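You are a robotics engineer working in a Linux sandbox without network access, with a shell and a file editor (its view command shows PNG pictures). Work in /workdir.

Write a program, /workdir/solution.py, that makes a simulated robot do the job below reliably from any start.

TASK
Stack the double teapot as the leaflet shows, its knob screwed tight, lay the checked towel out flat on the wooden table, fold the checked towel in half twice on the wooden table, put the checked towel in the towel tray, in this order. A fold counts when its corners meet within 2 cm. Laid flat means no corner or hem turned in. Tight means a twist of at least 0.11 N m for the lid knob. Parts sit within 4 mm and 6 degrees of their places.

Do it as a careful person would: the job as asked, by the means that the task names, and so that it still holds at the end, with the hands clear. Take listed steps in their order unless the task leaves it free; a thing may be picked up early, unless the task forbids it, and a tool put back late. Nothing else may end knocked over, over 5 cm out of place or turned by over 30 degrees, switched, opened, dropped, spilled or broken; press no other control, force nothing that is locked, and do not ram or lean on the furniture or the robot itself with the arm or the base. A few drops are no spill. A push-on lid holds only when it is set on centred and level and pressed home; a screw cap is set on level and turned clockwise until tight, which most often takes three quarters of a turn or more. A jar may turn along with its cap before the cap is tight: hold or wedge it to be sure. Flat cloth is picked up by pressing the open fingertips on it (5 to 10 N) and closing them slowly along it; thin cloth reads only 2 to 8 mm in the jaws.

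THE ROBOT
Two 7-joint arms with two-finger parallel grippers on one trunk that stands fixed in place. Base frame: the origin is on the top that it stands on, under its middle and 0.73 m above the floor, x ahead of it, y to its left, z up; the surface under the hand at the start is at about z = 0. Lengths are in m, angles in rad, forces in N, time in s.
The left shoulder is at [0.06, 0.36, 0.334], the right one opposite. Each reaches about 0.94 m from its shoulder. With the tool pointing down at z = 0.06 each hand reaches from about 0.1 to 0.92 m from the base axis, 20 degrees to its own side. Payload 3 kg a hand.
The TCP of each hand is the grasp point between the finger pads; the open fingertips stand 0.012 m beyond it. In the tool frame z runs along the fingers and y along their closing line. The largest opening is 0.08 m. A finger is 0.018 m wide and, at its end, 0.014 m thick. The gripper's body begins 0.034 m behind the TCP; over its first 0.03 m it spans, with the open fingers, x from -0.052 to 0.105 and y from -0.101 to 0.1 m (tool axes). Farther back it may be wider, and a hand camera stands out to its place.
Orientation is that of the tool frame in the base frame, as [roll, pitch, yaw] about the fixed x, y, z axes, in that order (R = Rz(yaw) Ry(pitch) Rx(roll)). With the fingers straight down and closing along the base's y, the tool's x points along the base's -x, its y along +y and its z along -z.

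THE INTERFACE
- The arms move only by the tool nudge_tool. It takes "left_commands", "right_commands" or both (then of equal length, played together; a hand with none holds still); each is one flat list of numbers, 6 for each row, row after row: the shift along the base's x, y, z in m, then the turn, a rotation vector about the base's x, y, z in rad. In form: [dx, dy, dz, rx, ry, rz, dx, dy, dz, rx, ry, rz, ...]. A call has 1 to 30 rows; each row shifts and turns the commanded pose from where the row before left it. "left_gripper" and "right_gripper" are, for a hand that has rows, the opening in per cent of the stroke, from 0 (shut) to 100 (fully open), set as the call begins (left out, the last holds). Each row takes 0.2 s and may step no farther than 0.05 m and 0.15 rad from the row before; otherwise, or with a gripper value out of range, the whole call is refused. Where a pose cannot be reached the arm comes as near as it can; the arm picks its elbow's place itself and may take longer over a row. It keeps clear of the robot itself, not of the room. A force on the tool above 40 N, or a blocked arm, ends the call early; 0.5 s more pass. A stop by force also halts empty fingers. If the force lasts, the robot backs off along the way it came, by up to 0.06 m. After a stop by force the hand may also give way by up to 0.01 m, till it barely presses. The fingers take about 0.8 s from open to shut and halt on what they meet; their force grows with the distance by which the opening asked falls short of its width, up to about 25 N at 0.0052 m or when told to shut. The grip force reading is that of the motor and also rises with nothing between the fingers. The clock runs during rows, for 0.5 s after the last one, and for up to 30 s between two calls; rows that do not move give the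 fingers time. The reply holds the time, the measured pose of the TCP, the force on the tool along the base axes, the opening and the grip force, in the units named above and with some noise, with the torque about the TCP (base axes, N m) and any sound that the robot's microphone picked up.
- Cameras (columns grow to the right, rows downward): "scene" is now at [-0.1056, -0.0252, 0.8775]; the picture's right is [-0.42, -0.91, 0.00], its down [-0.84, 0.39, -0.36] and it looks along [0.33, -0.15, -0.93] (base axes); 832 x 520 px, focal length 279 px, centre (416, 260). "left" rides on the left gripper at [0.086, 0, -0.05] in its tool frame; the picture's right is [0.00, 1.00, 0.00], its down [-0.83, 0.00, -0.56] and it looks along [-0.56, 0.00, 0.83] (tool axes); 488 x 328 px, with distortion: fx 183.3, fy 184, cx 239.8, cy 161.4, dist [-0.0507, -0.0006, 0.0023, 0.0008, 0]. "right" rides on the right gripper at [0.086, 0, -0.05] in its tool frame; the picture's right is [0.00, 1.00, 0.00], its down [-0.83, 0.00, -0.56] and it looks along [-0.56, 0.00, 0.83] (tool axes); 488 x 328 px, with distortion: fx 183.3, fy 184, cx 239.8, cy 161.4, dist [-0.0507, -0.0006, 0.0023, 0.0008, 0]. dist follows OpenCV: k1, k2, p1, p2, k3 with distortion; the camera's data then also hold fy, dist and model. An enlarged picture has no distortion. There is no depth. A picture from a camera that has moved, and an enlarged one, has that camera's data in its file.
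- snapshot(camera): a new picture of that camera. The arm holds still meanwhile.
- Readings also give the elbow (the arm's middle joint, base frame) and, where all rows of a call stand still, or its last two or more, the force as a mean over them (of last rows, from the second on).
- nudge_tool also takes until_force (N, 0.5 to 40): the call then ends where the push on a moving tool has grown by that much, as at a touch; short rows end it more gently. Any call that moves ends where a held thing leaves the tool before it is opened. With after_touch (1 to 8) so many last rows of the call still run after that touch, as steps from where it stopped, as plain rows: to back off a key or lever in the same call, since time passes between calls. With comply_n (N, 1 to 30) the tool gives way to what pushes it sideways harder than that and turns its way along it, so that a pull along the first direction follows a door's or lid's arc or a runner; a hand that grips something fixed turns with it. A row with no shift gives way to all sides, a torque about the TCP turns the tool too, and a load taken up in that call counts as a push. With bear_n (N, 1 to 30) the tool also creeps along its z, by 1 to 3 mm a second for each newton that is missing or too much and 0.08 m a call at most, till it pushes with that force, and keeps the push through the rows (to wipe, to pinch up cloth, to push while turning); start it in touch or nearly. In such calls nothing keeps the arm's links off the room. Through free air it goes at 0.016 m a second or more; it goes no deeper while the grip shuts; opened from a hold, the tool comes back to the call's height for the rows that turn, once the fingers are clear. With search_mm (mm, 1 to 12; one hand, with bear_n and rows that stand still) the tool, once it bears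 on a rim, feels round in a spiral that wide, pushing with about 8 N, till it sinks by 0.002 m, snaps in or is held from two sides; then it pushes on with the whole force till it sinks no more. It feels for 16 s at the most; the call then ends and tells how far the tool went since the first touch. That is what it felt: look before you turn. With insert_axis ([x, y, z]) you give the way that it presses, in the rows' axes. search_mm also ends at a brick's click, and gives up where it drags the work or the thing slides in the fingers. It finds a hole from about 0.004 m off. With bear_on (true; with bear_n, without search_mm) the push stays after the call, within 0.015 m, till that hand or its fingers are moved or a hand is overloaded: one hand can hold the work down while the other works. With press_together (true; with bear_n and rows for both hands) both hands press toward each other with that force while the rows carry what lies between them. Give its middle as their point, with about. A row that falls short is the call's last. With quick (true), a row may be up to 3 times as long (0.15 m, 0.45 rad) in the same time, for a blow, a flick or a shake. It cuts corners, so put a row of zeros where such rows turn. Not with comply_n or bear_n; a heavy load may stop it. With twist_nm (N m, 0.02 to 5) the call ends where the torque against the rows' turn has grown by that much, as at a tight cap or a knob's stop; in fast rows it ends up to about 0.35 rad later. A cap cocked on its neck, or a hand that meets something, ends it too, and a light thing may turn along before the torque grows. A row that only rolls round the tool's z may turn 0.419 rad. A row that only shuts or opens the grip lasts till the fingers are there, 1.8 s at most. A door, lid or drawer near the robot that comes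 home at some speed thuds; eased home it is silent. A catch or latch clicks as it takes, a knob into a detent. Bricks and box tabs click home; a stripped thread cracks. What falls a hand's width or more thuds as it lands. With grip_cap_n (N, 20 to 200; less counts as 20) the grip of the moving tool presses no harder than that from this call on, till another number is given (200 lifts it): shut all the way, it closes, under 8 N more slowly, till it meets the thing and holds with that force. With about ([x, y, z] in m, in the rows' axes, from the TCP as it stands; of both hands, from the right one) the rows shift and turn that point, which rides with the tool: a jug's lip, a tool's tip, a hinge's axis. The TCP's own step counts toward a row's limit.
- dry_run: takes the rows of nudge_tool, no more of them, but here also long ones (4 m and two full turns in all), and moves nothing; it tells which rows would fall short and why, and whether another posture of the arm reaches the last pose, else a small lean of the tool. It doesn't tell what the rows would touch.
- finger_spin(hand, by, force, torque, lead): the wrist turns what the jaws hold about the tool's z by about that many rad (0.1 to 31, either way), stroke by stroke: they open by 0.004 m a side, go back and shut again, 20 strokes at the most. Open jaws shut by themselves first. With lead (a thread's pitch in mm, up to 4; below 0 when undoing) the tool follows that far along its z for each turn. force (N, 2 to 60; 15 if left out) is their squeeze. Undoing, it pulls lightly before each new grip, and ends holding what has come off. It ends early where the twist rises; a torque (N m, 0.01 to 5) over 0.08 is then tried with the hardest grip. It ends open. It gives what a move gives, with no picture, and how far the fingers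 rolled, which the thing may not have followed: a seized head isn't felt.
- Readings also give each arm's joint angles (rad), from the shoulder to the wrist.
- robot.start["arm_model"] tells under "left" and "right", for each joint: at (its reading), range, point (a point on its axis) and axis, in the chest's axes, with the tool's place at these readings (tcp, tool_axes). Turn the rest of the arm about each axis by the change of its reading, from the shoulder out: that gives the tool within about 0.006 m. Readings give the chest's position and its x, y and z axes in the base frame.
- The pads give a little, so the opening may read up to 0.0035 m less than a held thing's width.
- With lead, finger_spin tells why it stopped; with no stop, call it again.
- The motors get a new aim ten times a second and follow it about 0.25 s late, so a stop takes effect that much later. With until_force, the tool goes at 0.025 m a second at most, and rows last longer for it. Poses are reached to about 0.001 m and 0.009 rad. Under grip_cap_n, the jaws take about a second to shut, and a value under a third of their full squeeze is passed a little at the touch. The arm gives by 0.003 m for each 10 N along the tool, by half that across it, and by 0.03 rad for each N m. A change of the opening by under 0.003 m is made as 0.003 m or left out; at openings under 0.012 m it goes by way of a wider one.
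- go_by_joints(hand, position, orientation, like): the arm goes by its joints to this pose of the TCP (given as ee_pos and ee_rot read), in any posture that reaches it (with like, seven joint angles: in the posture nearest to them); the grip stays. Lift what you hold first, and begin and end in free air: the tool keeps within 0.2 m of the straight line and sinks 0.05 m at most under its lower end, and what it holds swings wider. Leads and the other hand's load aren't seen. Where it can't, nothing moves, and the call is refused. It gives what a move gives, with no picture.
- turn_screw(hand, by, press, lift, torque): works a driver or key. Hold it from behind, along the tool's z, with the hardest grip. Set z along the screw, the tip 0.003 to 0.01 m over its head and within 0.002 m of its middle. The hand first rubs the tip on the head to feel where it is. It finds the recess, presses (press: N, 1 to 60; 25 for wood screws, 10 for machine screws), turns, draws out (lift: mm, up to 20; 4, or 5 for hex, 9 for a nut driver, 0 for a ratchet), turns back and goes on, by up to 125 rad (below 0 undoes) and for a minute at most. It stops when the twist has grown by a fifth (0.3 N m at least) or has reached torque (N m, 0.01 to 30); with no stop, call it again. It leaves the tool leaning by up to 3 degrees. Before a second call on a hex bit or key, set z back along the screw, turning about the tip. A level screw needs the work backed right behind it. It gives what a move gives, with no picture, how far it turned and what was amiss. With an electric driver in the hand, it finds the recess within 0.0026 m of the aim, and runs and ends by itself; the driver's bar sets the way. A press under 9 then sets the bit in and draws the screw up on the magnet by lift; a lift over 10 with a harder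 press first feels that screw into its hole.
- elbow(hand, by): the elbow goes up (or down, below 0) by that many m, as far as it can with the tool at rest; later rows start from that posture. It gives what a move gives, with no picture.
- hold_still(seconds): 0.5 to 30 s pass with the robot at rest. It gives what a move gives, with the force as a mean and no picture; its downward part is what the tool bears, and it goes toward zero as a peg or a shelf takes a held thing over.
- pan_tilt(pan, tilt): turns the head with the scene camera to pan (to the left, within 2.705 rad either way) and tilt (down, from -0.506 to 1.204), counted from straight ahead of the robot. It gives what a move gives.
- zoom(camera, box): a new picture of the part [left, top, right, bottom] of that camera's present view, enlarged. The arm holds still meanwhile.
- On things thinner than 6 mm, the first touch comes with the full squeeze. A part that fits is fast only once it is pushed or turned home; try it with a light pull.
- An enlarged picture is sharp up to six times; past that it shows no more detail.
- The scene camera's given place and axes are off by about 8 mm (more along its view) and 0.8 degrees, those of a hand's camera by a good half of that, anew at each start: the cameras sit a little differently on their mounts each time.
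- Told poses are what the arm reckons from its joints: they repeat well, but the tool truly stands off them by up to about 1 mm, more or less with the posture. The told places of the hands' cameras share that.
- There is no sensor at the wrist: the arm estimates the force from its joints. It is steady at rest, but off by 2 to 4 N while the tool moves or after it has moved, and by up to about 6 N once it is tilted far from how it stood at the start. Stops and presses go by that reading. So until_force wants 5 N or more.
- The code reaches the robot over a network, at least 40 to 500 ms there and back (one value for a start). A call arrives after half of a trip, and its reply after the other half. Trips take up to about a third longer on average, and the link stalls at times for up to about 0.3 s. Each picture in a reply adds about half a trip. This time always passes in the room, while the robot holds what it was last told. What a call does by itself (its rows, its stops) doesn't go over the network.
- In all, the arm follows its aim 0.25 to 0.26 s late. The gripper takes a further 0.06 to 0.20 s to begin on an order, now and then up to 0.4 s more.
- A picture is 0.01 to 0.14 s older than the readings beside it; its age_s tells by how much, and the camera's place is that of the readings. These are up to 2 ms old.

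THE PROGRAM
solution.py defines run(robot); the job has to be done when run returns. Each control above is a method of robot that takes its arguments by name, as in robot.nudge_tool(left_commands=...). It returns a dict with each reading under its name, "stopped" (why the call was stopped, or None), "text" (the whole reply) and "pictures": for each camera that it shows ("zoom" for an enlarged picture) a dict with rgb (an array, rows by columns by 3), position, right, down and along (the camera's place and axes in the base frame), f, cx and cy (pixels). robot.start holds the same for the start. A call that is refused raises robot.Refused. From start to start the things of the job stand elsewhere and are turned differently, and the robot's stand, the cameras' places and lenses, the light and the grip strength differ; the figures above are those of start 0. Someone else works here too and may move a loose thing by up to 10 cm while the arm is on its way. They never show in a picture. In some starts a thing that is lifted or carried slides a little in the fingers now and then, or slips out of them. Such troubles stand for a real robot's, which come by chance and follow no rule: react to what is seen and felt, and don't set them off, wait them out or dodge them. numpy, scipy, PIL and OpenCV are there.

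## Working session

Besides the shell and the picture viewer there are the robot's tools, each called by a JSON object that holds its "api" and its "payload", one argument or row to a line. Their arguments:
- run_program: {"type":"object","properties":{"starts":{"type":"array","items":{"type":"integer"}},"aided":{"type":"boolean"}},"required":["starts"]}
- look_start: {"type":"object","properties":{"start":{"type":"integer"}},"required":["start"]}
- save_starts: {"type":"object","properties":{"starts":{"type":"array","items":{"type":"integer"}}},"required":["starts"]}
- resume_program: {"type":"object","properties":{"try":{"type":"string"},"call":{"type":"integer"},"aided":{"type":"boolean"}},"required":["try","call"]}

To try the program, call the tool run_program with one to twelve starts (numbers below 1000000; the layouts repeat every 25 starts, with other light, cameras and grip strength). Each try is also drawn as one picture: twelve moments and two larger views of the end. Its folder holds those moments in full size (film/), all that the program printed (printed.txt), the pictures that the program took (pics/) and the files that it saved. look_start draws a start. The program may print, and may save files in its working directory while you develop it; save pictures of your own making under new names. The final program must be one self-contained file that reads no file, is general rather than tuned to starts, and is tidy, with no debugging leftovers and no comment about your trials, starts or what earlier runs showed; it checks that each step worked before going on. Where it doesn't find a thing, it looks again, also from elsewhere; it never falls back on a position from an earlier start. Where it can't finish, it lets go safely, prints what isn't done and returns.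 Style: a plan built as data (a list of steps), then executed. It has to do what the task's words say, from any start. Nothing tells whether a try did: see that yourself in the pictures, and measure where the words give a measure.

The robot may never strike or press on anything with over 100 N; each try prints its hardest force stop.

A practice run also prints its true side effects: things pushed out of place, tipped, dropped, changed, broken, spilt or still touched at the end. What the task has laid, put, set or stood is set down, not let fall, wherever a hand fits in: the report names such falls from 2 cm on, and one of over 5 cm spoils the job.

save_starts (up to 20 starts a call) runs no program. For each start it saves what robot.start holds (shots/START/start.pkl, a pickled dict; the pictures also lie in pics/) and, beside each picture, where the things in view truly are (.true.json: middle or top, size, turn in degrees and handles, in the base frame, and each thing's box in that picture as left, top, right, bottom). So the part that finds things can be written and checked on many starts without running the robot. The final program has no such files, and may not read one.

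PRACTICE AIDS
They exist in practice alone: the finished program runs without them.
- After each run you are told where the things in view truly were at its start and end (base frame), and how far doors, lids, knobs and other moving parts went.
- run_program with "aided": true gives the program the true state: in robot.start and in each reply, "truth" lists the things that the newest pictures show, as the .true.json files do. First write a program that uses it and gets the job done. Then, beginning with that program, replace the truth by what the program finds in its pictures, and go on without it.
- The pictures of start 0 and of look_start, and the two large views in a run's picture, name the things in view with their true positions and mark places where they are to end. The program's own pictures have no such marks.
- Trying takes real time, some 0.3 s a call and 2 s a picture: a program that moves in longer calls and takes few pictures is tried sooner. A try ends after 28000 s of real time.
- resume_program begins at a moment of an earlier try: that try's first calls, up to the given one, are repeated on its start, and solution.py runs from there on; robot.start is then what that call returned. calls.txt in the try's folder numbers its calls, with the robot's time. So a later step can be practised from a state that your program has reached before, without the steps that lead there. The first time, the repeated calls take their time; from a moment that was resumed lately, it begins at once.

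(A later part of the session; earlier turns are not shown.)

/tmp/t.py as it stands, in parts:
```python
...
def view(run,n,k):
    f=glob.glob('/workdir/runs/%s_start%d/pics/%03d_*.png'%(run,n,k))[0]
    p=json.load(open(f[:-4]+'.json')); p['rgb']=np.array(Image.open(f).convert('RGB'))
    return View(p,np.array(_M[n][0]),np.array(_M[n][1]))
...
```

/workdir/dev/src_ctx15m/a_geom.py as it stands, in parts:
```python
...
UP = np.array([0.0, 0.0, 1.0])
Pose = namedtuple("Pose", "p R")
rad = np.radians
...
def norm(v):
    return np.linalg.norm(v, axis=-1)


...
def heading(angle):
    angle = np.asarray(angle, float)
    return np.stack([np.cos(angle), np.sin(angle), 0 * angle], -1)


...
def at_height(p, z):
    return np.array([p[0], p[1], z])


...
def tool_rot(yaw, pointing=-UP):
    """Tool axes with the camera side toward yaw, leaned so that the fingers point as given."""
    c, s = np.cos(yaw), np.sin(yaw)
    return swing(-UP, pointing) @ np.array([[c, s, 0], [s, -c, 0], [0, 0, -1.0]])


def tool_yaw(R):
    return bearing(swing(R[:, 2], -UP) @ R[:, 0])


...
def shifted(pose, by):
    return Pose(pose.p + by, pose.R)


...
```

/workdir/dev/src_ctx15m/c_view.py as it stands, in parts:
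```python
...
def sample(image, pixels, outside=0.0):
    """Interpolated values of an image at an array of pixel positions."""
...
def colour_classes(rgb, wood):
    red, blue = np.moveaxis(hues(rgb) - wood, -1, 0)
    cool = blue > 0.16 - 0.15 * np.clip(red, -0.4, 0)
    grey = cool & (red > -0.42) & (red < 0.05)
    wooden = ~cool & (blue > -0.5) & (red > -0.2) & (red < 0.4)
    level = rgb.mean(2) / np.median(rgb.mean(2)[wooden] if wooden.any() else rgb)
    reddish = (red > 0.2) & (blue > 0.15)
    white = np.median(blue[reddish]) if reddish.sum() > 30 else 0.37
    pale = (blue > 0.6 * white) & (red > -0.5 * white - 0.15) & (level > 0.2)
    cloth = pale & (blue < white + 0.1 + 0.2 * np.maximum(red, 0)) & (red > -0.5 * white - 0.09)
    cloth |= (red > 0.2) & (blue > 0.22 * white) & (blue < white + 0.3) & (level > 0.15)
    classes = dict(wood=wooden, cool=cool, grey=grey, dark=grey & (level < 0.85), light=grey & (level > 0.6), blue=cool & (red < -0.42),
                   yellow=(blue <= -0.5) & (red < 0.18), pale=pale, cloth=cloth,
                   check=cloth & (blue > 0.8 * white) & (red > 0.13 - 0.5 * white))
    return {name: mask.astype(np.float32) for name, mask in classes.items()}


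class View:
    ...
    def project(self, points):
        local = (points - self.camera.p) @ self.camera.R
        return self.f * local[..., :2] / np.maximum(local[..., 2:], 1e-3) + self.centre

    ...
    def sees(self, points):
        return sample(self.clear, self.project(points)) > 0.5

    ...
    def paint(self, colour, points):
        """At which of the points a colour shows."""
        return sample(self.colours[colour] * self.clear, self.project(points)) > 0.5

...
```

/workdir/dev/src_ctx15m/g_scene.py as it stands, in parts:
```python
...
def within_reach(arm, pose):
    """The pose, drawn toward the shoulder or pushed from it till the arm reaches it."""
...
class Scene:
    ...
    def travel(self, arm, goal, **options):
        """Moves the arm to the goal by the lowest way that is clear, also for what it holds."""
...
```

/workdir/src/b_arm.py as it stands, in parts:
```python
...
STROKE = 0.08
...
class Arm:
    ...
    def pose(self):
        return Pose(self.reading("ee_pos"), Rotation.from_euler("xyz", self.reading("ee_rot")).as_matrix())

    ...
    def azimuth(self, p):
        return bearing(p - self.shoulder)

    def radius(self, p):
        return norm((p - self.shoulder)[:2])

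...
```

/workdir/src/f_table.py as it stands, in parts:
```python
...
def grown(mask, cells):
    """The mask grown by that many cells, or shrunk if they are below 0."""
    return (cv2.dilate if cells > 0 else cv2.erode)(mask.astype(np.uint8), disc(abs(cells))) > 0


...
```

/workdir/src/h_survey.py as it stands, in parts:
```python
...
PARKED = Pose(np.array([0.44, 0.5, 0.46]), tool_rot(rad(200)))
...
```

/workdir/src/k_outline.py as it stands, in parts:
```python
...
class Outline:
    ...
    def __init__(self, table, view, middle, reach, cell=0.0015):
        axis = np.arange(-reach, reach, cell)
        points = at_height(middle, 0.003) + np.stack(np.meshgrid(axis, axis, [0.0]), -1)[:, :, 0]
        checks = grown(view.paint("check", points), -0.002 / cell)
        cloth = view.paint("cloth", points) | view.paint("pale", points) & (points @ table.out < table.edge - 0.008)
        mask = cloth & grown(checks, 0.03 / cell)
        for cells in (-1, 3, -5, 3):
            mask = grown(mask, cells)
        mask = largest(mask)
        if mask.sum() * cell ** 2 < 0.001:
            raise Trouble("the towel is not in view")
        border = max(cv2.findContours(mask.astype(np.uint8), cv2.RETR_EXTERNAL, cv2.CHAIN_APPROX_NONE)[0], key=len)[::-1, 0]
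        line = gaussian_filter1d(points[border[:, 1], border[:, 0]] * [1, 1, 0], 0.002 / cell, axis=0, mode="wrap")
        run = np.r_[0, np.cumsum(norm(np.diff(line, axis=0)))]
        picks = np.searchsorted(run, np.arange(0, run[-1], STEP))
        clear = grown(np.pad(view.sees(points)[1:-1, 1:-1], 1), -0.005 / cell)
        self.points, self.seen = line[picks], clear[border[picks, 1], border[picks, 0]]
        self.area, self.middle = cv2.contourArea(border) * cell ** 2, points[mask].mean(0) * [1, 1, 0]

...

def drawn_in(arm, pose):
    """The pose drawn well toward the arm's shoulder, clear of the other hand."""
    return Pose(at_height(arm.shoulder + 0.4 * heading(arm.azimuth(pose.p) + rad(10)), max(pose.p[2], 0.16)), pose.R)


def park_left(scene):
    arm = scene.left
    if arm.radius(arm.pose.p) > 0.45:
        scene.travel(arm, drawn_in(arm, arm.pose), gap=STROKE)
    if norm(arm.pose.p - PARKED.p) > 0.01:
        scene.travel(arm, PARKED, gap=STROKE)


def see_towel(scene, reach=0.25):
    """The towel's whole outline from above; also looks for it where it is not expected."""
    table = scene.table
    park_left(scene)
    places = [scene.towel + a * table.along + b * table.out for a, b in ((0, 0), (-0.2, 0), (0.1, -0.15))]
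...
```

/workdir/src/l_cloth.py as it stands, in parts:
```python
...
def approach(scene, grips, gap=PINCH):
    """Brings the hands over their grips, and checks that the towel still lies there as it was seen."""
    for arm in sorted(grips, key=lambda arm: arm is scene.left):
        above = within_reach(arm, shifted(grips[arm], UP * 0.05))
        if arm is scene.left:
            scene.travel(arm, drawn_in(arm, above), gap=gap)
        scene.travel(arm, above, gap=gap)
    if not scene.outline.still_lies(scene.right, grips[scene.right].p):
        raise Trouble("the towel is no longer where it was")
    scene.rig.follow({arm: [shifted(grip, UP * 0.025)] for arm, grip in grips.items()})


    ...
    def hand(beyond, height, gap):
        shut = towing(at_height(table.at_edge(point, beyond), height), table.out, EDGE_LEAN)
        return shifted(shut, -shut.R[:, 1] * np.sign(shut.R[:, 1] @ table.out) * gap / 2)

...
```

```bash
cd /workdir; grep -n "PARKED\|park_left" src/*.py dev/x_*.py; cat src/h_survey.py; cat dev/x_t.py | head -70
```

```text
src/h_survey.py:5:PARKED = Pose(np.array([0.44, 0.5, 0.46]), tool_rot(rad(200)))
src/h_survey.py:31:                          for hand, goal in ((arm, lookout), (scene.left, PARKED))}, gap=STROKE)
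src/k_outline.py:111:def park_left(scene):
src/k_outline.py:115:    if norm(arm.pose.p - PARKED.p) > 0.01:
src/k_outline.py:116:        scene.travel(arm, PARKED, gap=STROKE)
src/k_outline.py:122:    park_left(scene)
src/m_towel.py:199:    park_left(scene)
dev/x_reach.py:3:    rig.follow({arm:[Pose(at_height(arm.pose.p,0.4),arm.pose.R),Pose(arm.shoulder+0.4*heading(rad(60))+UP*0.07,tool_rot(rad(60+225)))],sc.left:[Pose(at_height(sc.left.pose.p,0.4),sc.left.pose.R),PARKED]})
dev/x_t.py:33:        sc.travel(sc.left,PARKED,gap=STROKE); sc.travel(sc.right,overhead(sc,in_lane(sc,0.25,0)),gap=STROKE); look(sc.right); calibrate(sc)
dev/x_tw.py:48:    X.rig.follow({X.L:[within_reach(X.L,Pose(at_height(X.L.pose.p,0.3),X.L.pose.R)),PARKED],X.R:[within_reach(X.R,Pose(at_height(X.R.pose.p,0.3),X.R.pose.R)),Pose(X.R.shoulder+0.5*heading(X.f-0.7)+UP*0.1,tool_rot(X.f-0.7+rad(160)))]})
dev/x_z.py:5:    X.rig.follow({X.L:[within_reach(X.L,Pose(at_height(X.L.pose.p,0.3),X.L.pose.R)),PARKED],X.R:[within_reach(X.R,Pose(at_height(X.R.pose.p,0.3),X.R.pose.R)),overhead(X.sc,mid,0.36)]},gap=0.08)
# ---------------------------------------------------------------- looking for the things

PARTS = [TEAPOT, LID, STRAINER, KNOB, COLLAR]
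SURE = 0.33
PARKED = Pose(np.array([0.44, 0.5, 0.46]), tool_rot(rad(200)))
# Poses from which the kettle's rim shows how the camera sits: yaw from the arm's direction, height, shift in the tool's x and y.
RIM_VIEWS = [(225, 0.29, -0.06, 0), (320, 0.21, -0.02, 0.03), (225, 0.17, 0, -0.02), (115, 0.21, -0.01, 0.03)]


def overhead(scene, point, height=0.44):
    """A pose of the right hand from which its camera looks nearly straight down on the point."""
    out = scene.table.out
    return within_reach(scene.right, Pose(at_height(point - 0.03 * out, height), tool_rot(scene.table.facing + np.pi, unit(-UP - 0.2 * out))))


def look_at_patch(scene, middle, along=0.185, out=0.125):
    return look(scene.right, at_height(middle, 0) + box([-along, -out, 0], [along, out, 0]) @ [scene.table.along, scene.table.out, UP])


def hide_thing(views, kind, pose):
    for view, hull in itertools.product(views, kind.hulls):
        view.hide(carry(pose, hull))


def spot_kettle(scene):
    """A wide view of the table, and about where the kettle is in it."""
    arm = scene.right
    for azimuth in rad([15, -15, 45]):
        lookout = Pose(at_height(arm.shoulder + 0.5 * heading(azimuth), 0.47), tool_rot(azimuth + rad(190), unit(-UP - 0.2 * heading(azimuth))))
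        scene.rig.follow({hand: [within_reach(hand, Pose(at_height(hand.pose.p, max(hand.pose.p[2], 0.38)), hand.pose.R)), goal]
                          for hand, goal in ((arm, lookout), (scene.left, PARKED))}, gap=STROKE)
        view = look(arm)
        scene.table = Table([view])
        spots = candidates(KETTLE, [view], scene.table.spots(arm.shoulder, 0.9, 2), 1)
        if spots:
            return view, spots[0]
    raise Trouble("the kettle is not in view")


def calibrate(scene):
    """Measures the kettle's place and the error of the camera's mount from views of the kettle's rim."""
    arm, kettle, rim = scene.right, scene.things[KETTLE], KETTLE.edges[:2]
    views, poses = [], []
    for yaw, height, x, y in RIM_VIEWS:
        R = tool_rot(arm.azimuth(kettle.p) + rad(yaw))
        scene.travel(arm, within_reach(arm, Pose(at_height(kettle.p, height) + R @ [x, y, 0], R)))
        views.append(look(arm, ball(kettle.p + UP * KETTLE.height, 0.062)))
        poses.append(fit(KETTLE, [shifted(kettle, UP * z) for z in (-0.008, 0, 0.008)], views[-1:], 0.016, 0.003, LEVEL)[1])

    def errors(x, found, size):
        pose = shifted(kettle, np.r_[x[6:], 0])
        return np.concatenate([robust_misfit(pose, view.remount(x[:6]), f, size) for view, f in zip(views, found)] + [x[:3] / 0.004, x[3:6] / 0.008])

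    x = np.r_[arm.mount, 0, 0]
    for size in (3.0, 0.8, 0.6):
        found = [matches(rim, pose, view, 0.0008) for pose, view in zip(poses, views)]
        x = least_squares(errors, x, args=(found, size), x_scale=0.001).x
        errors(x, found, size)
        poses = [shifted(kettle, np.r_[x[6:], 0])] * len(views)
    if min(quality(rim, poses[0], [view]) for view in views) < 0.45:
        raise Trouble("the views of the kettle do not agree")
    arm.mount, scene.things[KETTLE] = x[:6], poses[0]


def survey(scene):
    """Finds the table's edge, the board, the leaflet, the tray, the kettle and the loose parts."""
    arm = scene.right
    scene.things.clear()
    wide, spot = spot_kettle(scene)
    out, along = scene.table.out, scene.table.along
    middle = spot + 0.05 * along + 0.07 * out
    arm.go(overhead(scene, middle))
    whole = look_at_patch(scene, middle, 0.4, 0.26)
    tiles = [look_at_patch(scene, middle + 0.17 * i * along + 0.11 * j * out) for i in (-1, 1) for j in (-1, 1)]
    found = detect(KETTLE, [whole], scene.table.spots(middle, 0.4))
    if not found or found[0][0] < SURE:
        raise Trouble("the kettle is not in view")
    kettle = found[0][1]
    scene.things[KETTLE] = Pose(at_height(kettle.p + UP * 0.1 @ kettle.R.T, BOARD_TOP), np.eye(3))
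    score, leaflet = find_leaflet([wide, whole], kettle.p + 0.14 * along - 0.22 * out, scene.table.facing)
    scene.leaflet = leaflet if score > 0.7 else None
    calibrate(scene)
    for view in [wide, whole] + tiles:
        view.remount(arm.mount)
    scene.table, scene.tray = Table([wide, whole]), find_tray([wide])
    scene.board = find_board([whole], scene.things[KETTLE], scene.table.facing)
    scene.things[KETTLE] = with_limbs(KETTLE, scene.things[KETTLE], tiles)[1]
    hide_thing(tiles, KETTLE, scene.things[KETTLE])
    for kind in PARTS:
        found = detect(kind, tiles, scene.table.spots(middle, 0.5))
        if found and found[0][0] > 0.4:
            scene.things[kind] = with_limbs(kind, found[0][1], tiles)[1] if kind.limbs else found[0][1]
            hide_thing(tiles, kind, scene.things[kind])
    for kind in PARTS:
        if kind not in scene.things:
            seek(scene, kind, middle, tiles)


def close_views(scene, kind, pose):
    """Two pictures of a thing from close by, taken where nothing hides it; none if there is no such place."""
    arm, middle = scene.right, carry(pose, kind.centre)
    points, options = scene.obstacles(without=[kind]), []
    above = points[points[:, 2] > middle[2]].tolist() + [-UP]
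    for lean, rises in ((0, (0.1, 0.15)), (15, (0.1, 0.15, 0.2)), (30, (0.12, 0.18, 0.25))):
        for yaw, rise in itertools.product(rad(np.arange(0, 360, 20)), rises):
            R = tool_rot(yaw, leaning(heading(arm.azimuth(middle)), rad(lean)))
            pair = [within_reach(arm, Pose(middle + R @ [-0.02, side, -rise - kind.height / 2], R)) for side in (-0.045, 0.045)]
            if not all(arm.reaches(tool) and hand_pixels(tool, middle[None])[0, 1] < 195 for tool in pair):
                continue
            room = min(scene.room(arm, tool, STROKE, points) for tool in pair)
            sight = min(segment_distance(np.array(above), middle, carry(tool, HAND_CAMERA.p)).min() for tool in pair) - kind.radius
            if room > 0.012:
                options.append((60 * min(sight, 0.005) - 0.3 * abs(arm.roll(pair[0]) - arm.roll(arm.pose)) - 6 * rise, pair))
        if options:
            break
    views = []
    for tool in sorted(best(options)[0][1] if options else [], key=lambda tool: norm(tool.p - arm.pose.p)):
        scene.travel(arm, tool, gap=STROKE)
        views.append(look(arm, ball(middle, norm(kind.solid - kind.centre).max() + 0.015)))
    return views


def inspect(scene, kind, pose):
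    """Measures a thing that should be near the pose; tells whether it is there."""
    views = close_views(scene, kind, pose)
    middle = carry(pose, kind.centre)
    guesses = [kind.resting(middle, axis) for axis in kind.axes]
    if middle[2] > 0.09:
        guesses = [shifted(guess, middle - carry(guess, kind.centre)) for guess in guesses]
    score, pose = fit(kind, guesses, views, 0.012, thorough=True) if views else (0.0, pose)
    if score > SURE:
        scene.things[kind] = with_limbs(kind, pose, views)[1] if kind.limbs else pose
    else:
        scene.things.pop(kind, None)
    return score > SURE


def seek(scene, kind, near, views=()):
    """Looks for a loose part, first near a point and then from other places over the table."""
    scene.things.pop(kind, None)
    out, along, kettle = scene.table.out, scene.table.along, scene.things[KETTLE].p
    places = [near, near + 0.12 * along] + [kettle + a * along + b * out for a, b in ((0.2, 0.12), (-0.15, 0.12), (0.2, -0.1), (-0.15, -0.1), (-0.45, 0))]
    for place in [None] * bool(views) + places:
        if place is not None:
            scene.travel(scene.right, overhead(scene, place, 0.36), gap=STROKE)
            views = [look_at_patch(scene, place, 0.21, 0.15)]
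            for other, pose in scene.things.items():
                hide_thing(views, other, pose)
        for score, pose in detect(kind, views, scene.table.spots(near, 0.9))[:2]:
            if score > 0.15 and inspect(scene, kind, pose):
                return
    raise Trouble("the %s is nowhere to be seen" % kind.name)


def locate(scene, kind):
    """The pose of a loose part as it is now."""
    last = scene.things.get(kind)
    if last is None or not inspect(scene, kind, last):
        seek(scene, kind, (last or scene.things[KETTLE]).p)
    return scene.things[kind]


# ---- towel harness
_L={0: [0.5923, 0.0338, 0.3231], 1: [0.6083, -0.0785, 0.3212], 2: [0.4851, -0.0084, 0.3271], 3: [0.6003, -0.0188, 0.306], 4: [0.6047, 0.0371, 0.3303], 5: [0.4834, -0.0389, 0.3798], 6: [0.6394, 0.0254, 0.3905], 7: [0.5347, 0.0123, 0.3251], 8: [0.5367, -0.0232, 0.3087], 9: [0.5669, 0.0525, 0.3565], 10: [0.557, -0.0549, 0.3454], 11: [0.5328, 0.0478, 0.3874], 12: [0.5755, 0.0202, 0.2984], 13: [0.6123, 0.01, 0.343], 14: [0.4835, -0.0402, 0.3624], 15: [0.6558, 0.0258, 0.3743], 16: [0.6169, -0.0519, 0.2944], 17: [0.5571, -0.0508, 0.3551], 18: [0.5583, -0.0457, 0.3456], 19: [0.5971, -0.0014, 0.3179], 20: [0.5279, -0.0221, 0.2838], 21: [0.4845, 0.0264, 0.3851], 22: [0.5513, -0.0948, 0.3177], 23: [0.4846, 0.0174, 0.3115], 24: [0.5566, -0.0557, 0.3205]}
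def which(robot): return min(_L,key=lambda s:np.linalg.norm(np.array(_L[s])-robot.start['left_ee_pos']))
def ts(p):
    T=_S[0].table; return str(np.round(np.asarray(p)@np.array([T.along,T.out,UP]).T*1000).astype(int).tolist()).replace(' ','')
def truth(): return np.array(_TR['checked towel']['own_corners'])
def spread(C): return int(1000*max(norm(a-b) for a in C for b in C))
def _look(r,sc,*a):
    m='%.4f %s mis %.0f c%d'%(sc.outline.area,np.round(1000*sides_of(r)).astype(int),1000*sc.outline.misfit(r),_N[0])
    if 'checked towel' in _TR:
        C=truth(); A=sc.outline.area
        if A>0.09: m+=' open %s top %s z %s'%(_TR['checked towel']['lies_open'],_TR['checked towel']['top_z'],(1000*C[[0,3],2]).astype(int))
        elif norm(C[0]-C[3])<0.08 and norm(C[0]-C[1])>0.3: m+=' F1 %s %s e%.0f'%(ts(C[0]-C[3]),ts(C[1]-C[2]),1000*sc.table.edge)
        elif spread(C)<250: m+=' F2 %d %s z%.0f'%(spread(C),ts(C-C[2]*[1,1,0]),1000*_TR['checked towel']['top_z'])
    if sc.outline.area>0.075 or 'F' in m or sc.outline.area<0.05: log('  see',m)
_wrap('look_at_towel',_look)
_wrap('pinch',lambda r,sc,g,*a:log('  pinch',*['%s %.1f %s'%(a.name[0],1000*a.gap,a.noted) for a in g]))
def note(g):
    for a in g: a.noted='(F%.0f z%.1f)'%(a.reading('wrist_force')[2],1000*(a.pose.p[2]-g[a].p[2]))
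_wrap('slide',lambda r,sc,p,*a:log('  slide',ts(p[-1].p-p[0].p)))
def peek(a): a.rig.call('zoom',camera=a.name,box=[120,110,360,271])
def quick_survey(sc):
    PARTS.clear(); survey(sc); T=sc.table
    if 0: log('edge err %.0f facing %.1f'%(1000*(T.edge-np.array(_TR['wooden table']['top'])@T.out-0.395),np.degrees(T.facing)+90-_TR['wooden table']['yaw']),'tray',sc.tray is not None and ts(sc.tray.p-at_height(_TR['towel tray'].get('top',_TR['towel tray'].get('centre')),0)),'leaflet',sc.leaflet is not None)
    sc.right.go(within_reach(sc.right,Pose(at_height(sc.right.pose.p,0.3),sc.right.pose.R))); sc.things=finished_stack(sc)
def fake_scene(robot,n=None):
    """scene from the truth of start n (< 25); calibrates the camera unless an earlier run did"""
    n=which(robot) if n is None else n; w=_W[n%25]; sc=Scene(robot); sc.n=n; P=lambda k,z=0,a=0:Pose(at_height(w[k],z),turned(rad(w[k][2]+a)))
    tb=sc.table=Table.__new__(Table); f=rad(w['table'][2]-90); tb.facing=f; tb.out,tb.along=heading(f),heading(f-np.pi/2); tb.edge=P('table').p@tb.out+0.402
    sc.board=P('board',0,-90); l=P('leaflet',0,-90); sc.leaflet=shifted(l,l.R@[0.0965,0,0]); sc.tray=P('tray'); k=P('kettle',BOARD_TOP); sc.things[KETTLE]=shifted(k,0.0017*k.R[:,0])
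    if n in _M: sc.right.mount,sc.right.wood=np.array(_M[n][0]),np.array(_M[n][1])
    else:
        sc.travel(sc.left,PARKED,gap=STROKE); sc.travel(sc.right,overhead(sc,in_lane(sc,0.25,0)),gap=STROKE); look(sc.right); calibrate(sc)
        __import__('json').dump([sc.right.mount.tolist(),sc.right.wood.tolist()],open('mount.json','w'))
        sc.right.go(within_reach(sc.right,Pose(at_height(sc.right.pose.p,0.3),sc.right.pose.R)))
    for kind in HANDLING: sc.things[kind]=seat_of(kind,sc.things)
    sc.towel=in_lane(sc,0.2,0); return sc
def tiny(sc,at=None,r=0.2):
    P=getattr(sc,'cam',None) or sc.rig.call('snapshot',camera='scene')['pictures']['scene']; sc.cam=P
    d=(sc.towel if at is None else at)-np.array(P['position']); z=d@P['along']; u=P['f']*(d@P['right'])/z+P['cx']; v=P['f']*(d@P['down'])/z+P['cy']; r=P['f']*r/z
    sc.rig.call('zoom',camera='scene',box=[int(x) for x in (max(u-1.6*r,0),max(v-r,0),u+1.6*r,v+r)]); return truth()
def resumed(robot,back=0.14):
    n,name=_R[min(_R,key=lambda t:abs(t-robot.start['t']))]; sc=fake_scene(robot,n); sc.towel=in_lane(sc,back,0); log('from',name); return sc
def state(sc,label,arm=None):
    C=tiny(sc,r=0.16); o=getattr(sc,'origin',None)
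    if o is None: o=sc.origin=C[0]*[1,1,0]
    log('  ',label,spread(C),ts(C-o)); return C
def packet(robot,n):
    sc=fake_scene(robot,n); sc.towel=in_lane(sc,0.14,0); return sc
def shove(sc,arm,start,way,steps,gap,cam=None,label='push',z=0.0005):
    cam=way if cam is None else cam
    grip=max((grip_at(start,cam*s) for s in (1,-1)),key=lambda g:-abs(arm.roll(g)))
    sc.travel(arm,shifted(grip,UP*0.03),gap=gap); press_on(arm,grip,0); arm.nudge(UP*z,1)
    for d in steps:
        persist(arm.go,shifted(arm.pose,way*d),speed=0.03); state(sc,label)
    peek(arm)
    arm.go(shifted(arm.pose,-way*0.008),within_reach(arm,shifted(arm.pose,UP*0.05-way*0.008)),speed=0.1)
def rel(sc,label,o=None):
    C=tiny(sc,r=0.2); log('  ',label,ts(C-(sc.right.pose.p*[1,1,0] if o is None else o))); return C
def seen(sc,corner):
    sc.corner=corner
    if 'checked towel' in _TR: C=truth(); log('  corner',ts(C[2:]-corner),'held',ts(C[:2]-sc.right.pose.p))
def stage(sc,label):
    if label not in STAGES: return
    sc.right.rig.call('zoom',camera='right',box=[0,30,488,358-30]) if label in('held','up','down','free') else peek(sc.right)
    if 'checked towel' in _TR: C=truth(); o=getattr(sc,'corner',C[2]*[1,1,0]); log('  ',label,spread(C),ts(C-o),'tcp',ts(min(sc.arms,key=lambda a:norm(a.pose.p-o)).pose.p-o))
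def probe(sc,label):
    if not getattr(sc,'probing',0): return
    sc.right.rig.call('zoom',camera='right',box=[60,70,420,312]); C=truth()
    log('  ',label,ts(C-sc.base),'F%.0f z%.1f'%(sc.right.reading('wrist_force')[2],1000*(sc.right.pose.p[2]-TIPS)))
```

```bash
cd /workdir; cat src/i_grasp.py src/j_teapot.py
```

```text
# ---------------------------------------------------------------- taking and setting down the teapot's parts

# touch: height on the part at which the fingers take it; base: what it goes on; rise: its foot above that of its base;
# leans: angles between the hand and its axis at which it is held well enough to be stacked.
Handling = namedtuple("Handling", "touch width base rise leans")
ALL_LEANS = (0, 10, 20, 35, 45, 55, 67, 80, 90)
HANDLING = {TEAPOT: Handling(0.073, 0.060, KETTLE, 0.092, ALL_LEANS[:3]), STRAINER: Handling(0.050, 0.059, TEAPOT, 0.037, ALL_LEANS[:3]),
            LID: Handling(0.030, 0.004, STRAINER, 0.048, ALL_LEANS[:3]), COLLAR: Handling(0.006, 0.0285, LID, 0.022, ALL_LEANS[:1]),
            KNOB: Handling(0.012, 0.025, LID, 0.032, ALL_LEANS[:2])}
Load = namedtuple("Load", "kind pose")


def opening(kind):
    return min(STROKE, max(HANDLING[kind].width + 0.018, 0.03))


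def backed_off(kind, tool):
    """The tool drawn back till the fingers are clear of the part."""
    return shifted(tool, -tool.R[:, 2] * (kind.height - HANDLING[kind].touch + 0.022))


def holds(arm):
    if arm.load is not None and abs(arm.gap - HANDLING[arm.load.kind].width + 0.0005) > 0.0025 + 0.03 * arm.gap:
        arm.load = None
    return arm.load is not None


def crowding(scene, kind, tool, points):
    """The cost of working at a pose: 0 with room to spare, infinite where the arm cannot."""
    arm = scene.right
    poses = [tool, backed_off(kind, tool)]
    if not all(arm.reaches(pose) for pose in poses):
        return np.inf
    room = min(scene.room(arm, pose, opening(kind), points) for pose in poses)
    return np.inf if room < 0.002 else 150 * max(0.014 - room, 0)


def choose_grasp(scene, kind, pose, things, leans=(), onward=lambda load: 0):
    """The cheapest way to take a part from among these things, or None; onward tells the cost of what follows."""
    arm, axis = scene.right, pose.R[:, 2]
    beneath = scene.stacked if pose.p[2] > 0.06 else []
    points = np.vstack([scene.obstacles(things, [kind] + beneath)] + [carry(pose, limb) for limb in kind.hulls[1:] if kind.limbs])
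    level = unit(np.cross(UP, axis) + [1e-6, 0, 0])
    options = []
    for spin, lean in itertools.product(rad(np.arange(0, 360, 15)), {rad(way * lean) for lean in leans or HANDLING[kind].leans for way in (1, -1)}):
        closing = turn(axis * spin) @ level
        pointing = turn(closing * lean) @ -axis
        R, deep = np.column_stack([np.cross(closing, pointing), closing, pointing]), abs(lean) > 0.5
        for aside in (0, -0.005, 0.005) if pointing[2] < -0.6 and abs(closing[2]) < 0.45 else ():
            tool = Pose(pose.p + axis * HANDLING[kind].touch + R @ [aside, 0, 0 if deep else -0.007], R)
            awkward = 6 * abs(lean) + 3 * abs(closing[2]) + 2 * (1 + pointing[2]) + 500 * abs(aside)
            options.append((awkward + 0.2 * abs(arm.roll(tool) - arm.roll(arm.pose)), tool, 0.009 if deep else 0.0035))
    cheapest, choice = np.inf, None
    for cost, tool, spare in sorted(options, key=lambda option: option[0]):
        if cost > cheapest:
            break
        lift = max(0.001 - min(scene.headroom(tool, gap)[0] for gap in (opening(kind), HANDLING[kind].width)), 0)
        if lift < spare:
            tool = shifted(tool, -lift * tool.R[:, 2])
            cost += 400 * lift + crowding(scene, kind, tool, points)
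            cost += onward(Load(kind, compose(inverse(tool), pose))) if cost < cheapest else 0
            if cost < cheapest:
                cheapest, choice = cost, tool
    return choice


def choose_setting(scene, load, goals, points):
    """The cost and the tool's pose for the easiest of these poses of the held part."""
    arm = scene.right
    tools = [compose(goal, inverse(load.pose)) for goal in goals]
    costs = [crowding(scene, load.kind, tool, points) + 0.2 * abs(arm.roll(tool) - arm.roll(arm.pose)) + max(abs(arm.roll(tool)) - 2.2, 0) for tool in tools]
    return min(costs), tools[int(np.argmin(costs))]


def spun(pose):
    return [Pose(pose.p, turned(angle) @ pose.R) for angle in rad(np.arange(0, 360, 20))]


def feel_way(arm, goal, beyond=0.0, force=6.0):
    """Moves straight to the goal, and up to beyond past it, till it touches; tells whether it got to the goal."""
    way = unit(goal.p - arm.pose.p)
    for more in (0, 1.5, 3):
        rest = goal.p + beyond * way - arm.pose.p
        arm.nudge(rest, int(norm(rest) / 0.004) + 1, until_force=force + more)
        if (goal.p - arm.pose.p) @ way < 0.003:
            return True
    return False


def pick(scene, kind, tool):
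    """Takes a part and lifts it, after a last look that it is still where it was."""
    arm, pose = scene.right, scene.things[kind]
    scene.travel(arm, backed_off(kind, tool), gap=STROKE)
    score, seen = fit(kind, [pose], [look(arm, ball(carry(pose, kind.centre), 1.3 * norm(kind.solid - kind.centre).max()))], 0.004, 0, FLAT)
    if score < 0.25 or norm(seen.p - pose.p) > 0.003:
        raise Trouble("the %s is no longer where it was" % kind.name)
    tool = shifted(tool, seen.p - pose.p)
    arm.go(backed_off(kind, tool), gap=opening(kind))
    if not feel_way(arm, tool, force=9.0):
        raise Trouble("the fingers met something above the " + kind.name)
    arm.set_gap(0)
    local = compose(inverse(arm.pose), seen)
    arm.load = Load(kind, shifted(local, [0, -carry(local, UP * HANDLING[kind].touch)[1], 0]))
    if holds(arm):
        del scene.things[kind]
        arm.go(within_reach(arm, shifted(arm.pose, UP * (0.06 if pose.p[2] > 0.06 else 0.03))), speed=0.1)
    if not holds(arm):
        scene.things[kind] = pose
        raise Trouble("the fingers missed the " + kind.name)


def release(scene):
    """Lets go of the part where it is and draws the fingers off it."""
    arm, kind = scene.right, scene.right.load.kind
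    scene.things[kind], arm.load = compose(arm.pose, arm.load.pose), None
    arm.set_gap(opening(kind))
    arm.go(backed_off(kind, arm.pose), speed=0.1)


def seen_in_hand(scene, view):
    """Corrects the held part's pose in the hand where a picture shows that it has slid or swung."""
    arm, kind = scene.right, scene.right.load.kind
    pose = compose(arm.pose, arm.load.pose)
    unmoved = quality(kind.edges, refine(kind.edges, pose, [view], (0.0002, 0.0002, 0.0001, 0.003, 0.003, 1e-4), (0.001, 0.0006)), [view])
    swung = [about(pose, UP * HANDLING[kind].touch, turn(arm.load.pose.R[1] * angle)) for angle in rad([0, -5, 5, -10, 10, -17, 17])]
    found = fit(kind, swung, [view], 0.006, 0.006, thorough=True)[1]
    if quality(kind.edges, found, [view]) > max(unmoved + 0.06, 0.3):
        arm.load = Load(kind, compose(inverse(arm.pose), found))
    hide_thing([view], kind, compose(arm.pose, arm.load.pose))


def free_places(scene, kind, things):
    """Upright poses on bare, flat wood from which the part is easily taken while these things stand."""
    arm, table = scene.right, scene.table
    spots = GRID[::5, ::5][grown(table.bare, -(kind.radius + 0.02) / CELL)[::5, ::5]]
    spots[:, 2] = BOARD_TOP * (scene.off_board(spots) < 0)
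    size = norm(kind.solid[:, :2]).max()
    apart = cKDTree(scene.obstacles(without=[kind])[:, :2]).query(spots[:, :2])[0] - size
    spots = spots[(np.abs(scene.off_board(spots)) > kind.radius + 0.01) & (apart > 0.03) & (spots @ table.out < table.edge - 0.07)]
    costs = norm(spots - scene.things[KETTLE].p) + 3 * np.maximum(np.abs(norm((spots - arm.shoulder)[:, :2]) - 0.52) - 0.12, 0)
    places = (Pose(spot, np.eye(3)) for spot in spots[np.argsort(costs)][:150:2])
    return list(itertools.islice((place for place in places if choose_grasp(scene, kind, place, things, (0,))), 8))


def set_down(scene, goals):
    """Sets the held part down at the easiest of these poses."""
    arm, kind = scene.right, scene.right.load.kind
    cost, tool = choose_setting(scene, arm.load, goals, scene.obstacles())
    if np.isinf(cost):
        raise Trouble("no room to set the %s down" % kind.name)
    scene.travel(arm, shifted(tool, UP * 0.02))
    feel_way(arm, tool, 0.006)
    release(scene)


def let_go(scene):
    """Sets down what is still held."""
    if holds(scene.right):
        set_down(scene, [goal for place in free_places(scene, scene.right.load.kind, scene.things) for goal in spun(place)])


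def set_aside(scene, kind, things):
    """Moves a part to a handy place, upright if the hand can do that in one go, else turned so that it can next time."""
    pose, points = scene.things[kind], scene.obstacles(without=[kind])
    places = free_places(scene, kind, things)
    upright = [goal for place in places for goal in spun(place)]
    lying = []
    for place, aside in itertools.product(places, (0, -0.8, 0.8)):
        R = turned(scene.right.azimuth(place.p) + np.pi + aside - bearing(pose.R[:, 2])) @ pose.R
        lying.append(Pose(at_height(place.p - R @ kind.centre, place.p[2] - (kind.solid @ R[2]).min()), R))
    for goals in (upright, lying) if places else ():
        costs = {}

        def onward(load):
            key = tuple(load.pose.R[:, 2].round(2))
            if key not in costs:
                costs[key] = choose_setting(scene, load, goals, points)[0]
            return costs[key]

        tool = choose_grasp(scene, kind, pose, scene.things, ALL_LEANS, onward)
        if tool is not None:
            pick(scene, kind, tool)
            return set_down(scene, goals)
    raise Trouble("no way to take the " + kind.name)


# ---------------------------------------------------------------- the teapot

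SCREW_STROKE, ROLL_START = 5.2, -3.3
GIVE = 0.00046
STUD_FOOT = 0.217


def seat_of(kind, things):
    """The pose that a part is to have in the stack."""
    base = HANDLING[kind].base
    mouth = carry(things[base], UP * base.height)
    return Pose(mouth + UP * (HANDLING[kind].rise - base.height), turned(bearing(things[KETTLE].R[:, 0])))


def settings(scene, kind):
    seat = seat_of(kind, scene.things)
    return [seat] if kind.limbs else spun(seat)


def finished_stack(scene):
    """The things as they will stand when all is stacked."""
    things = dict(scene.things)
    for kind in HANDLING:
        things[kind] = things[kind] if kind in scene.stacked else seat_of(kind, things)
    return things


def clear_the_way(scene):
    """Moves the parts that the growing stack would put out of the arm's reach."""
    stack = finished_stack(scene)
    for index, kind in list(enumerate(HANDLING))[1:]:
        things = dict(scene.things)
        things.update({earlier: stack[earlier] for earlier in list(HANDLING)[:index]})

        def blocked():
            return choose_grasp(scene, kind, scene.things[kind], things) is None

        if kind not in scene.things or tilt_of(scene.things[kind]) > rad(35) or blocked():
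            for _ in range(4):
                locate(scene, kind)
                if not blocked():
                    break
                set_aside(scene, kind, things)


def fetch(scene, kind):
    """Takes a part in such a way that it can be put in its place."""
    for _ in range(3):
        pose, points = locate(scene, kind), scene.obstacles(without=scene.stacked + [kind])
        goals = settings(scene, kind)[::3]
        tool = choose_grasp(scene, kind, pose, scene.things, onward=lambda load: choose_setting(scene, load, goals, points)[0])
        if tool is not None:
            return pick(scene, kind, tool)
        set_aside(scene, kind, scene.things)
    raise Trouble("no way to take the " + kind.name)


def find_stack_again(scene):
    """Looks from higher up for the stack, which is not where it was."""
    arm, top = scene.right, scene.stacked[-1]
    pose = scene.things[top]
    scene.travel(arm, within_reach(arm, Pose(carry(pose, UP * (top.height + 0.2)) - 0.09 * arm.pose.R[:, 0], arm.pose.R)))
    view = look(arm, ball(carry(pose, top.centre), 0.17))
    if arm.load is not None:
        hide_thing([view], arm.load.kind, compose(arm.pose, arm.load.pose))
    score, found = fit(top, [scan(top.edges, pose, [view], 0.004, 0.12, 0)[1]], [view], 0.005, 0, FLAT)
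    if score < 0.25:
        raise Trouble("the %s is not in view" % top.name)
    for kind in scene.stacked:
        scene.things[kind] = shifted(scene.things[kind], found.p - pose.p)
    if top.limbs:
        scene.things[top] = with_limbs(top, found, [view])[1]


def line_up(scene, kind):
    """Brings the held part over its place, measuring both in one picture; gives the tool's pose with the part seated."""
    arm, base = scene.right, HANDLING[kind].base
    for attempt in range(3):
        cost, tool = choose_setting(scene, arm.load, settings(scene, kind), scene.obstacles(without=scene.stacked))
        if np.isinf(cost):
            raise Trouble("the %s cannot be brought to its place as it is held" % kind.name)
        hover = UP * (base.height - HANDLING[kind].rise + 0.012)
        scene.travel(arm, shifted(tool, hover - 1.1 * kind.radius * unit(at_height(tool.R[:, 0], 0))))
        if not holds(arm):
            raise Trouble("the %s has left the fingers" % kind.name)
        held = compose(arm.pose, arm.load.pose)
        view = look(arm, np.vstack([tube(carry(held, kind.hulls[0]), 7), carry(scene.things[base], base.edges[1][1] * [1.2, 1.2, 1])]))
        seen_in_hand(scene, view)
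        score, found = fit(base, [scene.things[base]], [view], 0.005, 0, FLAT)
        if score > SURE:
            scene.things[base] = found
            held, seat = compose(arm.pose, arm.load.pose), seat_of(kind, scene.things)
            R = seat.R if kind.limbs else swing(held.R[:, 2], UP) @ held.R
            tool = compose(Pose(seat.p, R), inverse(arm.load.pose))
            arm.go(shifted(tool, hover), speed=0.1)
            arm.go(shifted(tool, hover - UP * 0.006))
            return tool
        find_stack_again(scene)
    raise Trouble("the %s is not clearly seen" % base.name)


def stack(scene, kind):
    """Puts a part in its place in the stack and checks that it sits there."""
    arm = scene.right
    if not holds(arm):
        fetch(scene, kind)
    for _ in range(2):
        seated = line_up(scene, kind)
        if feel_way(arm, seated, 0.005):
            break
        arm.go(shifted(arm.pose, UP * 0.025), speed=0.1)
    else:
        let_go(scene)
        raise Trouble("the %s does not go into its place" % kind.name)
    release(scene)
    if not inspect(scene, kind, scene.things[kind]):
        raise Trouble("the %s is not on the stack" % kind.name)
    pose, seat = scene.things[kind], seat_of(kind, scene.things)
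    off = carry(pose, kind.centre) - carry(seat, kind.centre)
    askew = norm(rotvec(pose.R @ seat.R.T)) if kind.limbs else tilt_of(pose)
    if norm(off[:2]) > 0.0035 or abs(off[2]) > 0.0035 or askew > rad(5 if kind.radius > 0.02 else 9):
        raise Trouble("the %s does not sit right" % kind.name)
    scene.stacked.append(kind)


def screw_knob(scene):
    """Screws the knob down while pressing on it, which keeps the lid from turning along, and tries whether it is tight."""
    arm = scene.right
    stud = at_height(carry(scene.things[KNOB], KNOB.centre) + carry(scene.things[LID], UP * LID.height), 0) / 2 + UP * STUD_FOOT

    def stroke(height, press, angle, **options):
        back = arm.reading("joint angles")[6] - (ROLL_START if angle > 2 else min(0.0, arm.reading("joint angles")[6]))
        arm.set_gap(0.038)
        arm.go(Pose(stud + UP * height, tool_rot(tool_yaw(arm.pose.R))))
        arm.nudge(0 * UP, int(back / 0.4) + 1, back)
        if abs(arm.set_gap(0) - HANDLING[KNOB].width) > 0.004:
            raise Trouble("the knob is not between the fingers")
        arm.nudge(-UP * GIVE * press, 2 + (press > 12), rest=int(press > 12))
        tight = arm.nudge(-UP * 0.0001 * angle, int(angle / (0.38 if angle > 2 else 0.12)) + 1, -angle, **options)
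        arm.go(Pose(stud + UP * height, arm.pose.R), speed=0.02)
        return tight

    scene.travel(arm, Pose(stud + UP * 0.045, tool_rot(tool_yaw(arm.pose.R))), gap=0.038)
    for strokes in (5, 2, 2):
        for _ in range(strokes):
            stroke(0.019, 10, SCREW_STROKE)
        stroke(0.0135, 26, 1.2)
        if stroke(0.0135, 22, 0.5, twist_nm=0.13):
            break
    else:
        raise Trouble("the knob does not get tight")
    arm.set_gap(0.045)
    arm.go(shifted(arm.pose, UP * 0.05), speed=0.1)
```

```bash
cd /workdir; python - <<'E'
import re
def sub(f,a,b):
    s=open(f).read(); assert s.count(a)==1,(f,a,s.count(a)); open(f,'w').write(s.replace(a,b))
sub('src/h_survey.py','np.array([0.44, 0.5, 0.46])','np.array([0.48, 0.51, 0.2])')
sub('src/k_outline.py','''def drawn_in(arm, pose):
    """The pose drawn well toward the arm's shoulder, clear of the other hand."""
    return Pose(at_height(arm.shoulder + 0.4 * heading(arm.azimuth(pose.p) + rad(10)), max(pose.p[2], 0.16)), pose.R)


def park_left(scene):
    arm = scene.left
    if arm.radius(arm.pose.p) > 0.45:
        scene.travel(arm, drawn_in(arm, arm.pose), gap=STROKE)
    if norm(arm.pose.p - PARKED.p) > 0.01:
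        scene.travel(arm, PARKED, gap=STROKE)
''','''def drawn_in(arm, pose):
    """The pose upright and drawn well toward the arm's shoulder, clear of the other hand."""
    return Pose(at_height(arm.shoulder + 0.41 * heading(arm.azimuth(pose.p) + rad(5)), 0.16), tool_rot(tool_yaw(pose.R)))


def raised(arm, pose):
    """The pose so high that the other hand can pass under it."""
    return within_reach(arm, Pose(at_height(pose.p, max(pose.p[2], 0.37)), pose.R))


def park_left(scene):
    left, right = scene.arms
    if norm(left.pose.p - PARKED.p) > 0.01:
        scene.travel(left, drawn_in(left, left.pose), gap=STROKE)
        scene.travel(right, raised(right, right.pose), gap=STROKE)
        scene.travel(left, PARKED, gap=STROKE)
''')
sub('src/l_cloth.py','''    for arm in sorted(grips, key=lambda arm: arm is scene.left):
        above = within_reach(arm, shifted(grips[arm], UP * 0.05))
        if arm is scene.left:
            scene.travel(arm, drawn_in(arm, above), gap=gap)
        scene.travel(arm, above, gap=gap)
''','''    left, right = scene.arms
    above = {arm: within_reach(arm, shifted(grip, UP * 0.05)) for arm, grip in grips.items()}
    moves = [(right, above[right])]
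    if left in grips:
        moves = [(left, drawn_in(left, above[left])), (right, raised(right, above[right]))] + moves + [(left, above[left])]
    for arm, goal in moves:
        scene.travel(arm, goal, gap=gap)
''')
sub('src/c_view.py','''    return {name: mask.astype(np.float32) for name, mask in classes.items()}''','''    classes["whiteness"] = np.where(red > 0.2, 1, blue / white)
    return {name: mask.astype(np.float32) for name, mask in classes.items()}''')
sub('src/k_outline.py','''        cloth = view.paint("cloth", points) | view.paint("pale", points) & (points @ table.out < table.edge - 0.008)
        mask = cloth & grown(checks, 0.03 / cell)
''','''        near, on_table = grown(checks, 0.03 / cell), points @ table.out < table.edge - 0.008
        whiteness = sample(view.colours["whiteness"], view.project(points))
        wood = (on_table & ~near & view.sees(points) & (whiteness < 0.85)).astype(np.float32)
        glare, weight = (cv2.GaussianBlur(values, (0, 0), 0.015 / cell) for values in (wood * whiteness, wood))
        mask = near & (view.paint("cloth", points) | view.paint("pale", points) & on_table) & (2 * whiteness > 1 + glare / (weight + 1e-4))
''')
E
cat dev/lib.py | head -20; ./mk; dev/rq 0.6 180,420,220,460 153:2:119; cat dev/t_col.py | head -40
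```

```text
import glob,sys
sys.path[:0]=['/workdir/dev']
for _f in sorted(glob.glob('/workdir/src/[a-y]_*.py')): exec(compile(open(_f).read(),_f,'exec'),globals())
from data import load,mont,pic
np.set_printoptions(precision=4,suppress=True,linewidth=170)
def table_of(st):
    from truth import truth
    w=truth(st%25)['wooden table']; f=rad(w['yaw']-90); tb=Table.__new__(Table); tb.facing=f; tb.out,tb.along=heading(f),heading(f-np.pi/2); tb.edge=np.array(w['top'])@tb.out+0.402; return tb
2 119 [[250, 357], [324, 353], [324, 470], [324, 470]]
from t_corner import *
M={int(f.split('start')[1].split('/')[0]):json.load(open(f)) for f in sorted(glob.glob('/workdir/runs/*/mount.json'))}
ims=[]
for a in sys.argv[1:]:
    run,st,c=a.split(':'); st=int(st); f=sorted(glob.glob('/workdir/runs/%s_start%d/pics/*zoom.png'%(run,st)))[int(c)]
    P=json.load(open(f[:-3]+'json')); P['rgb']=cv2.imread(f)[...,::-1].copy(); m,w=(np.array(M[st][0]),np.array(M[st][1])) if st in M else (np.zeros(6),wood_hue(P['rgb'])); v=View(P,m,w)
    al=np.array(P['along']); mid=np.array(P['position'])-al*P['position'][2]/al[2]; o=Outline(table_of(st),v,mid,0.35); im=P['rgb'].copy()
    for p in v.project(o.points+UP*0.003): cv2.circle(im,tuple(int(x+.5) for x in p),0,(0,255,0),-1)
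    ims.append(np.vstack([im,(np.dstack([v.colours['check'],v.colours['wood'],v.colours['cloth']])*255).astype(np.uint8)]))
cv2.imwrite('/workdir/pics/m0.png',np.hstack(ims)[...,::-1])
```

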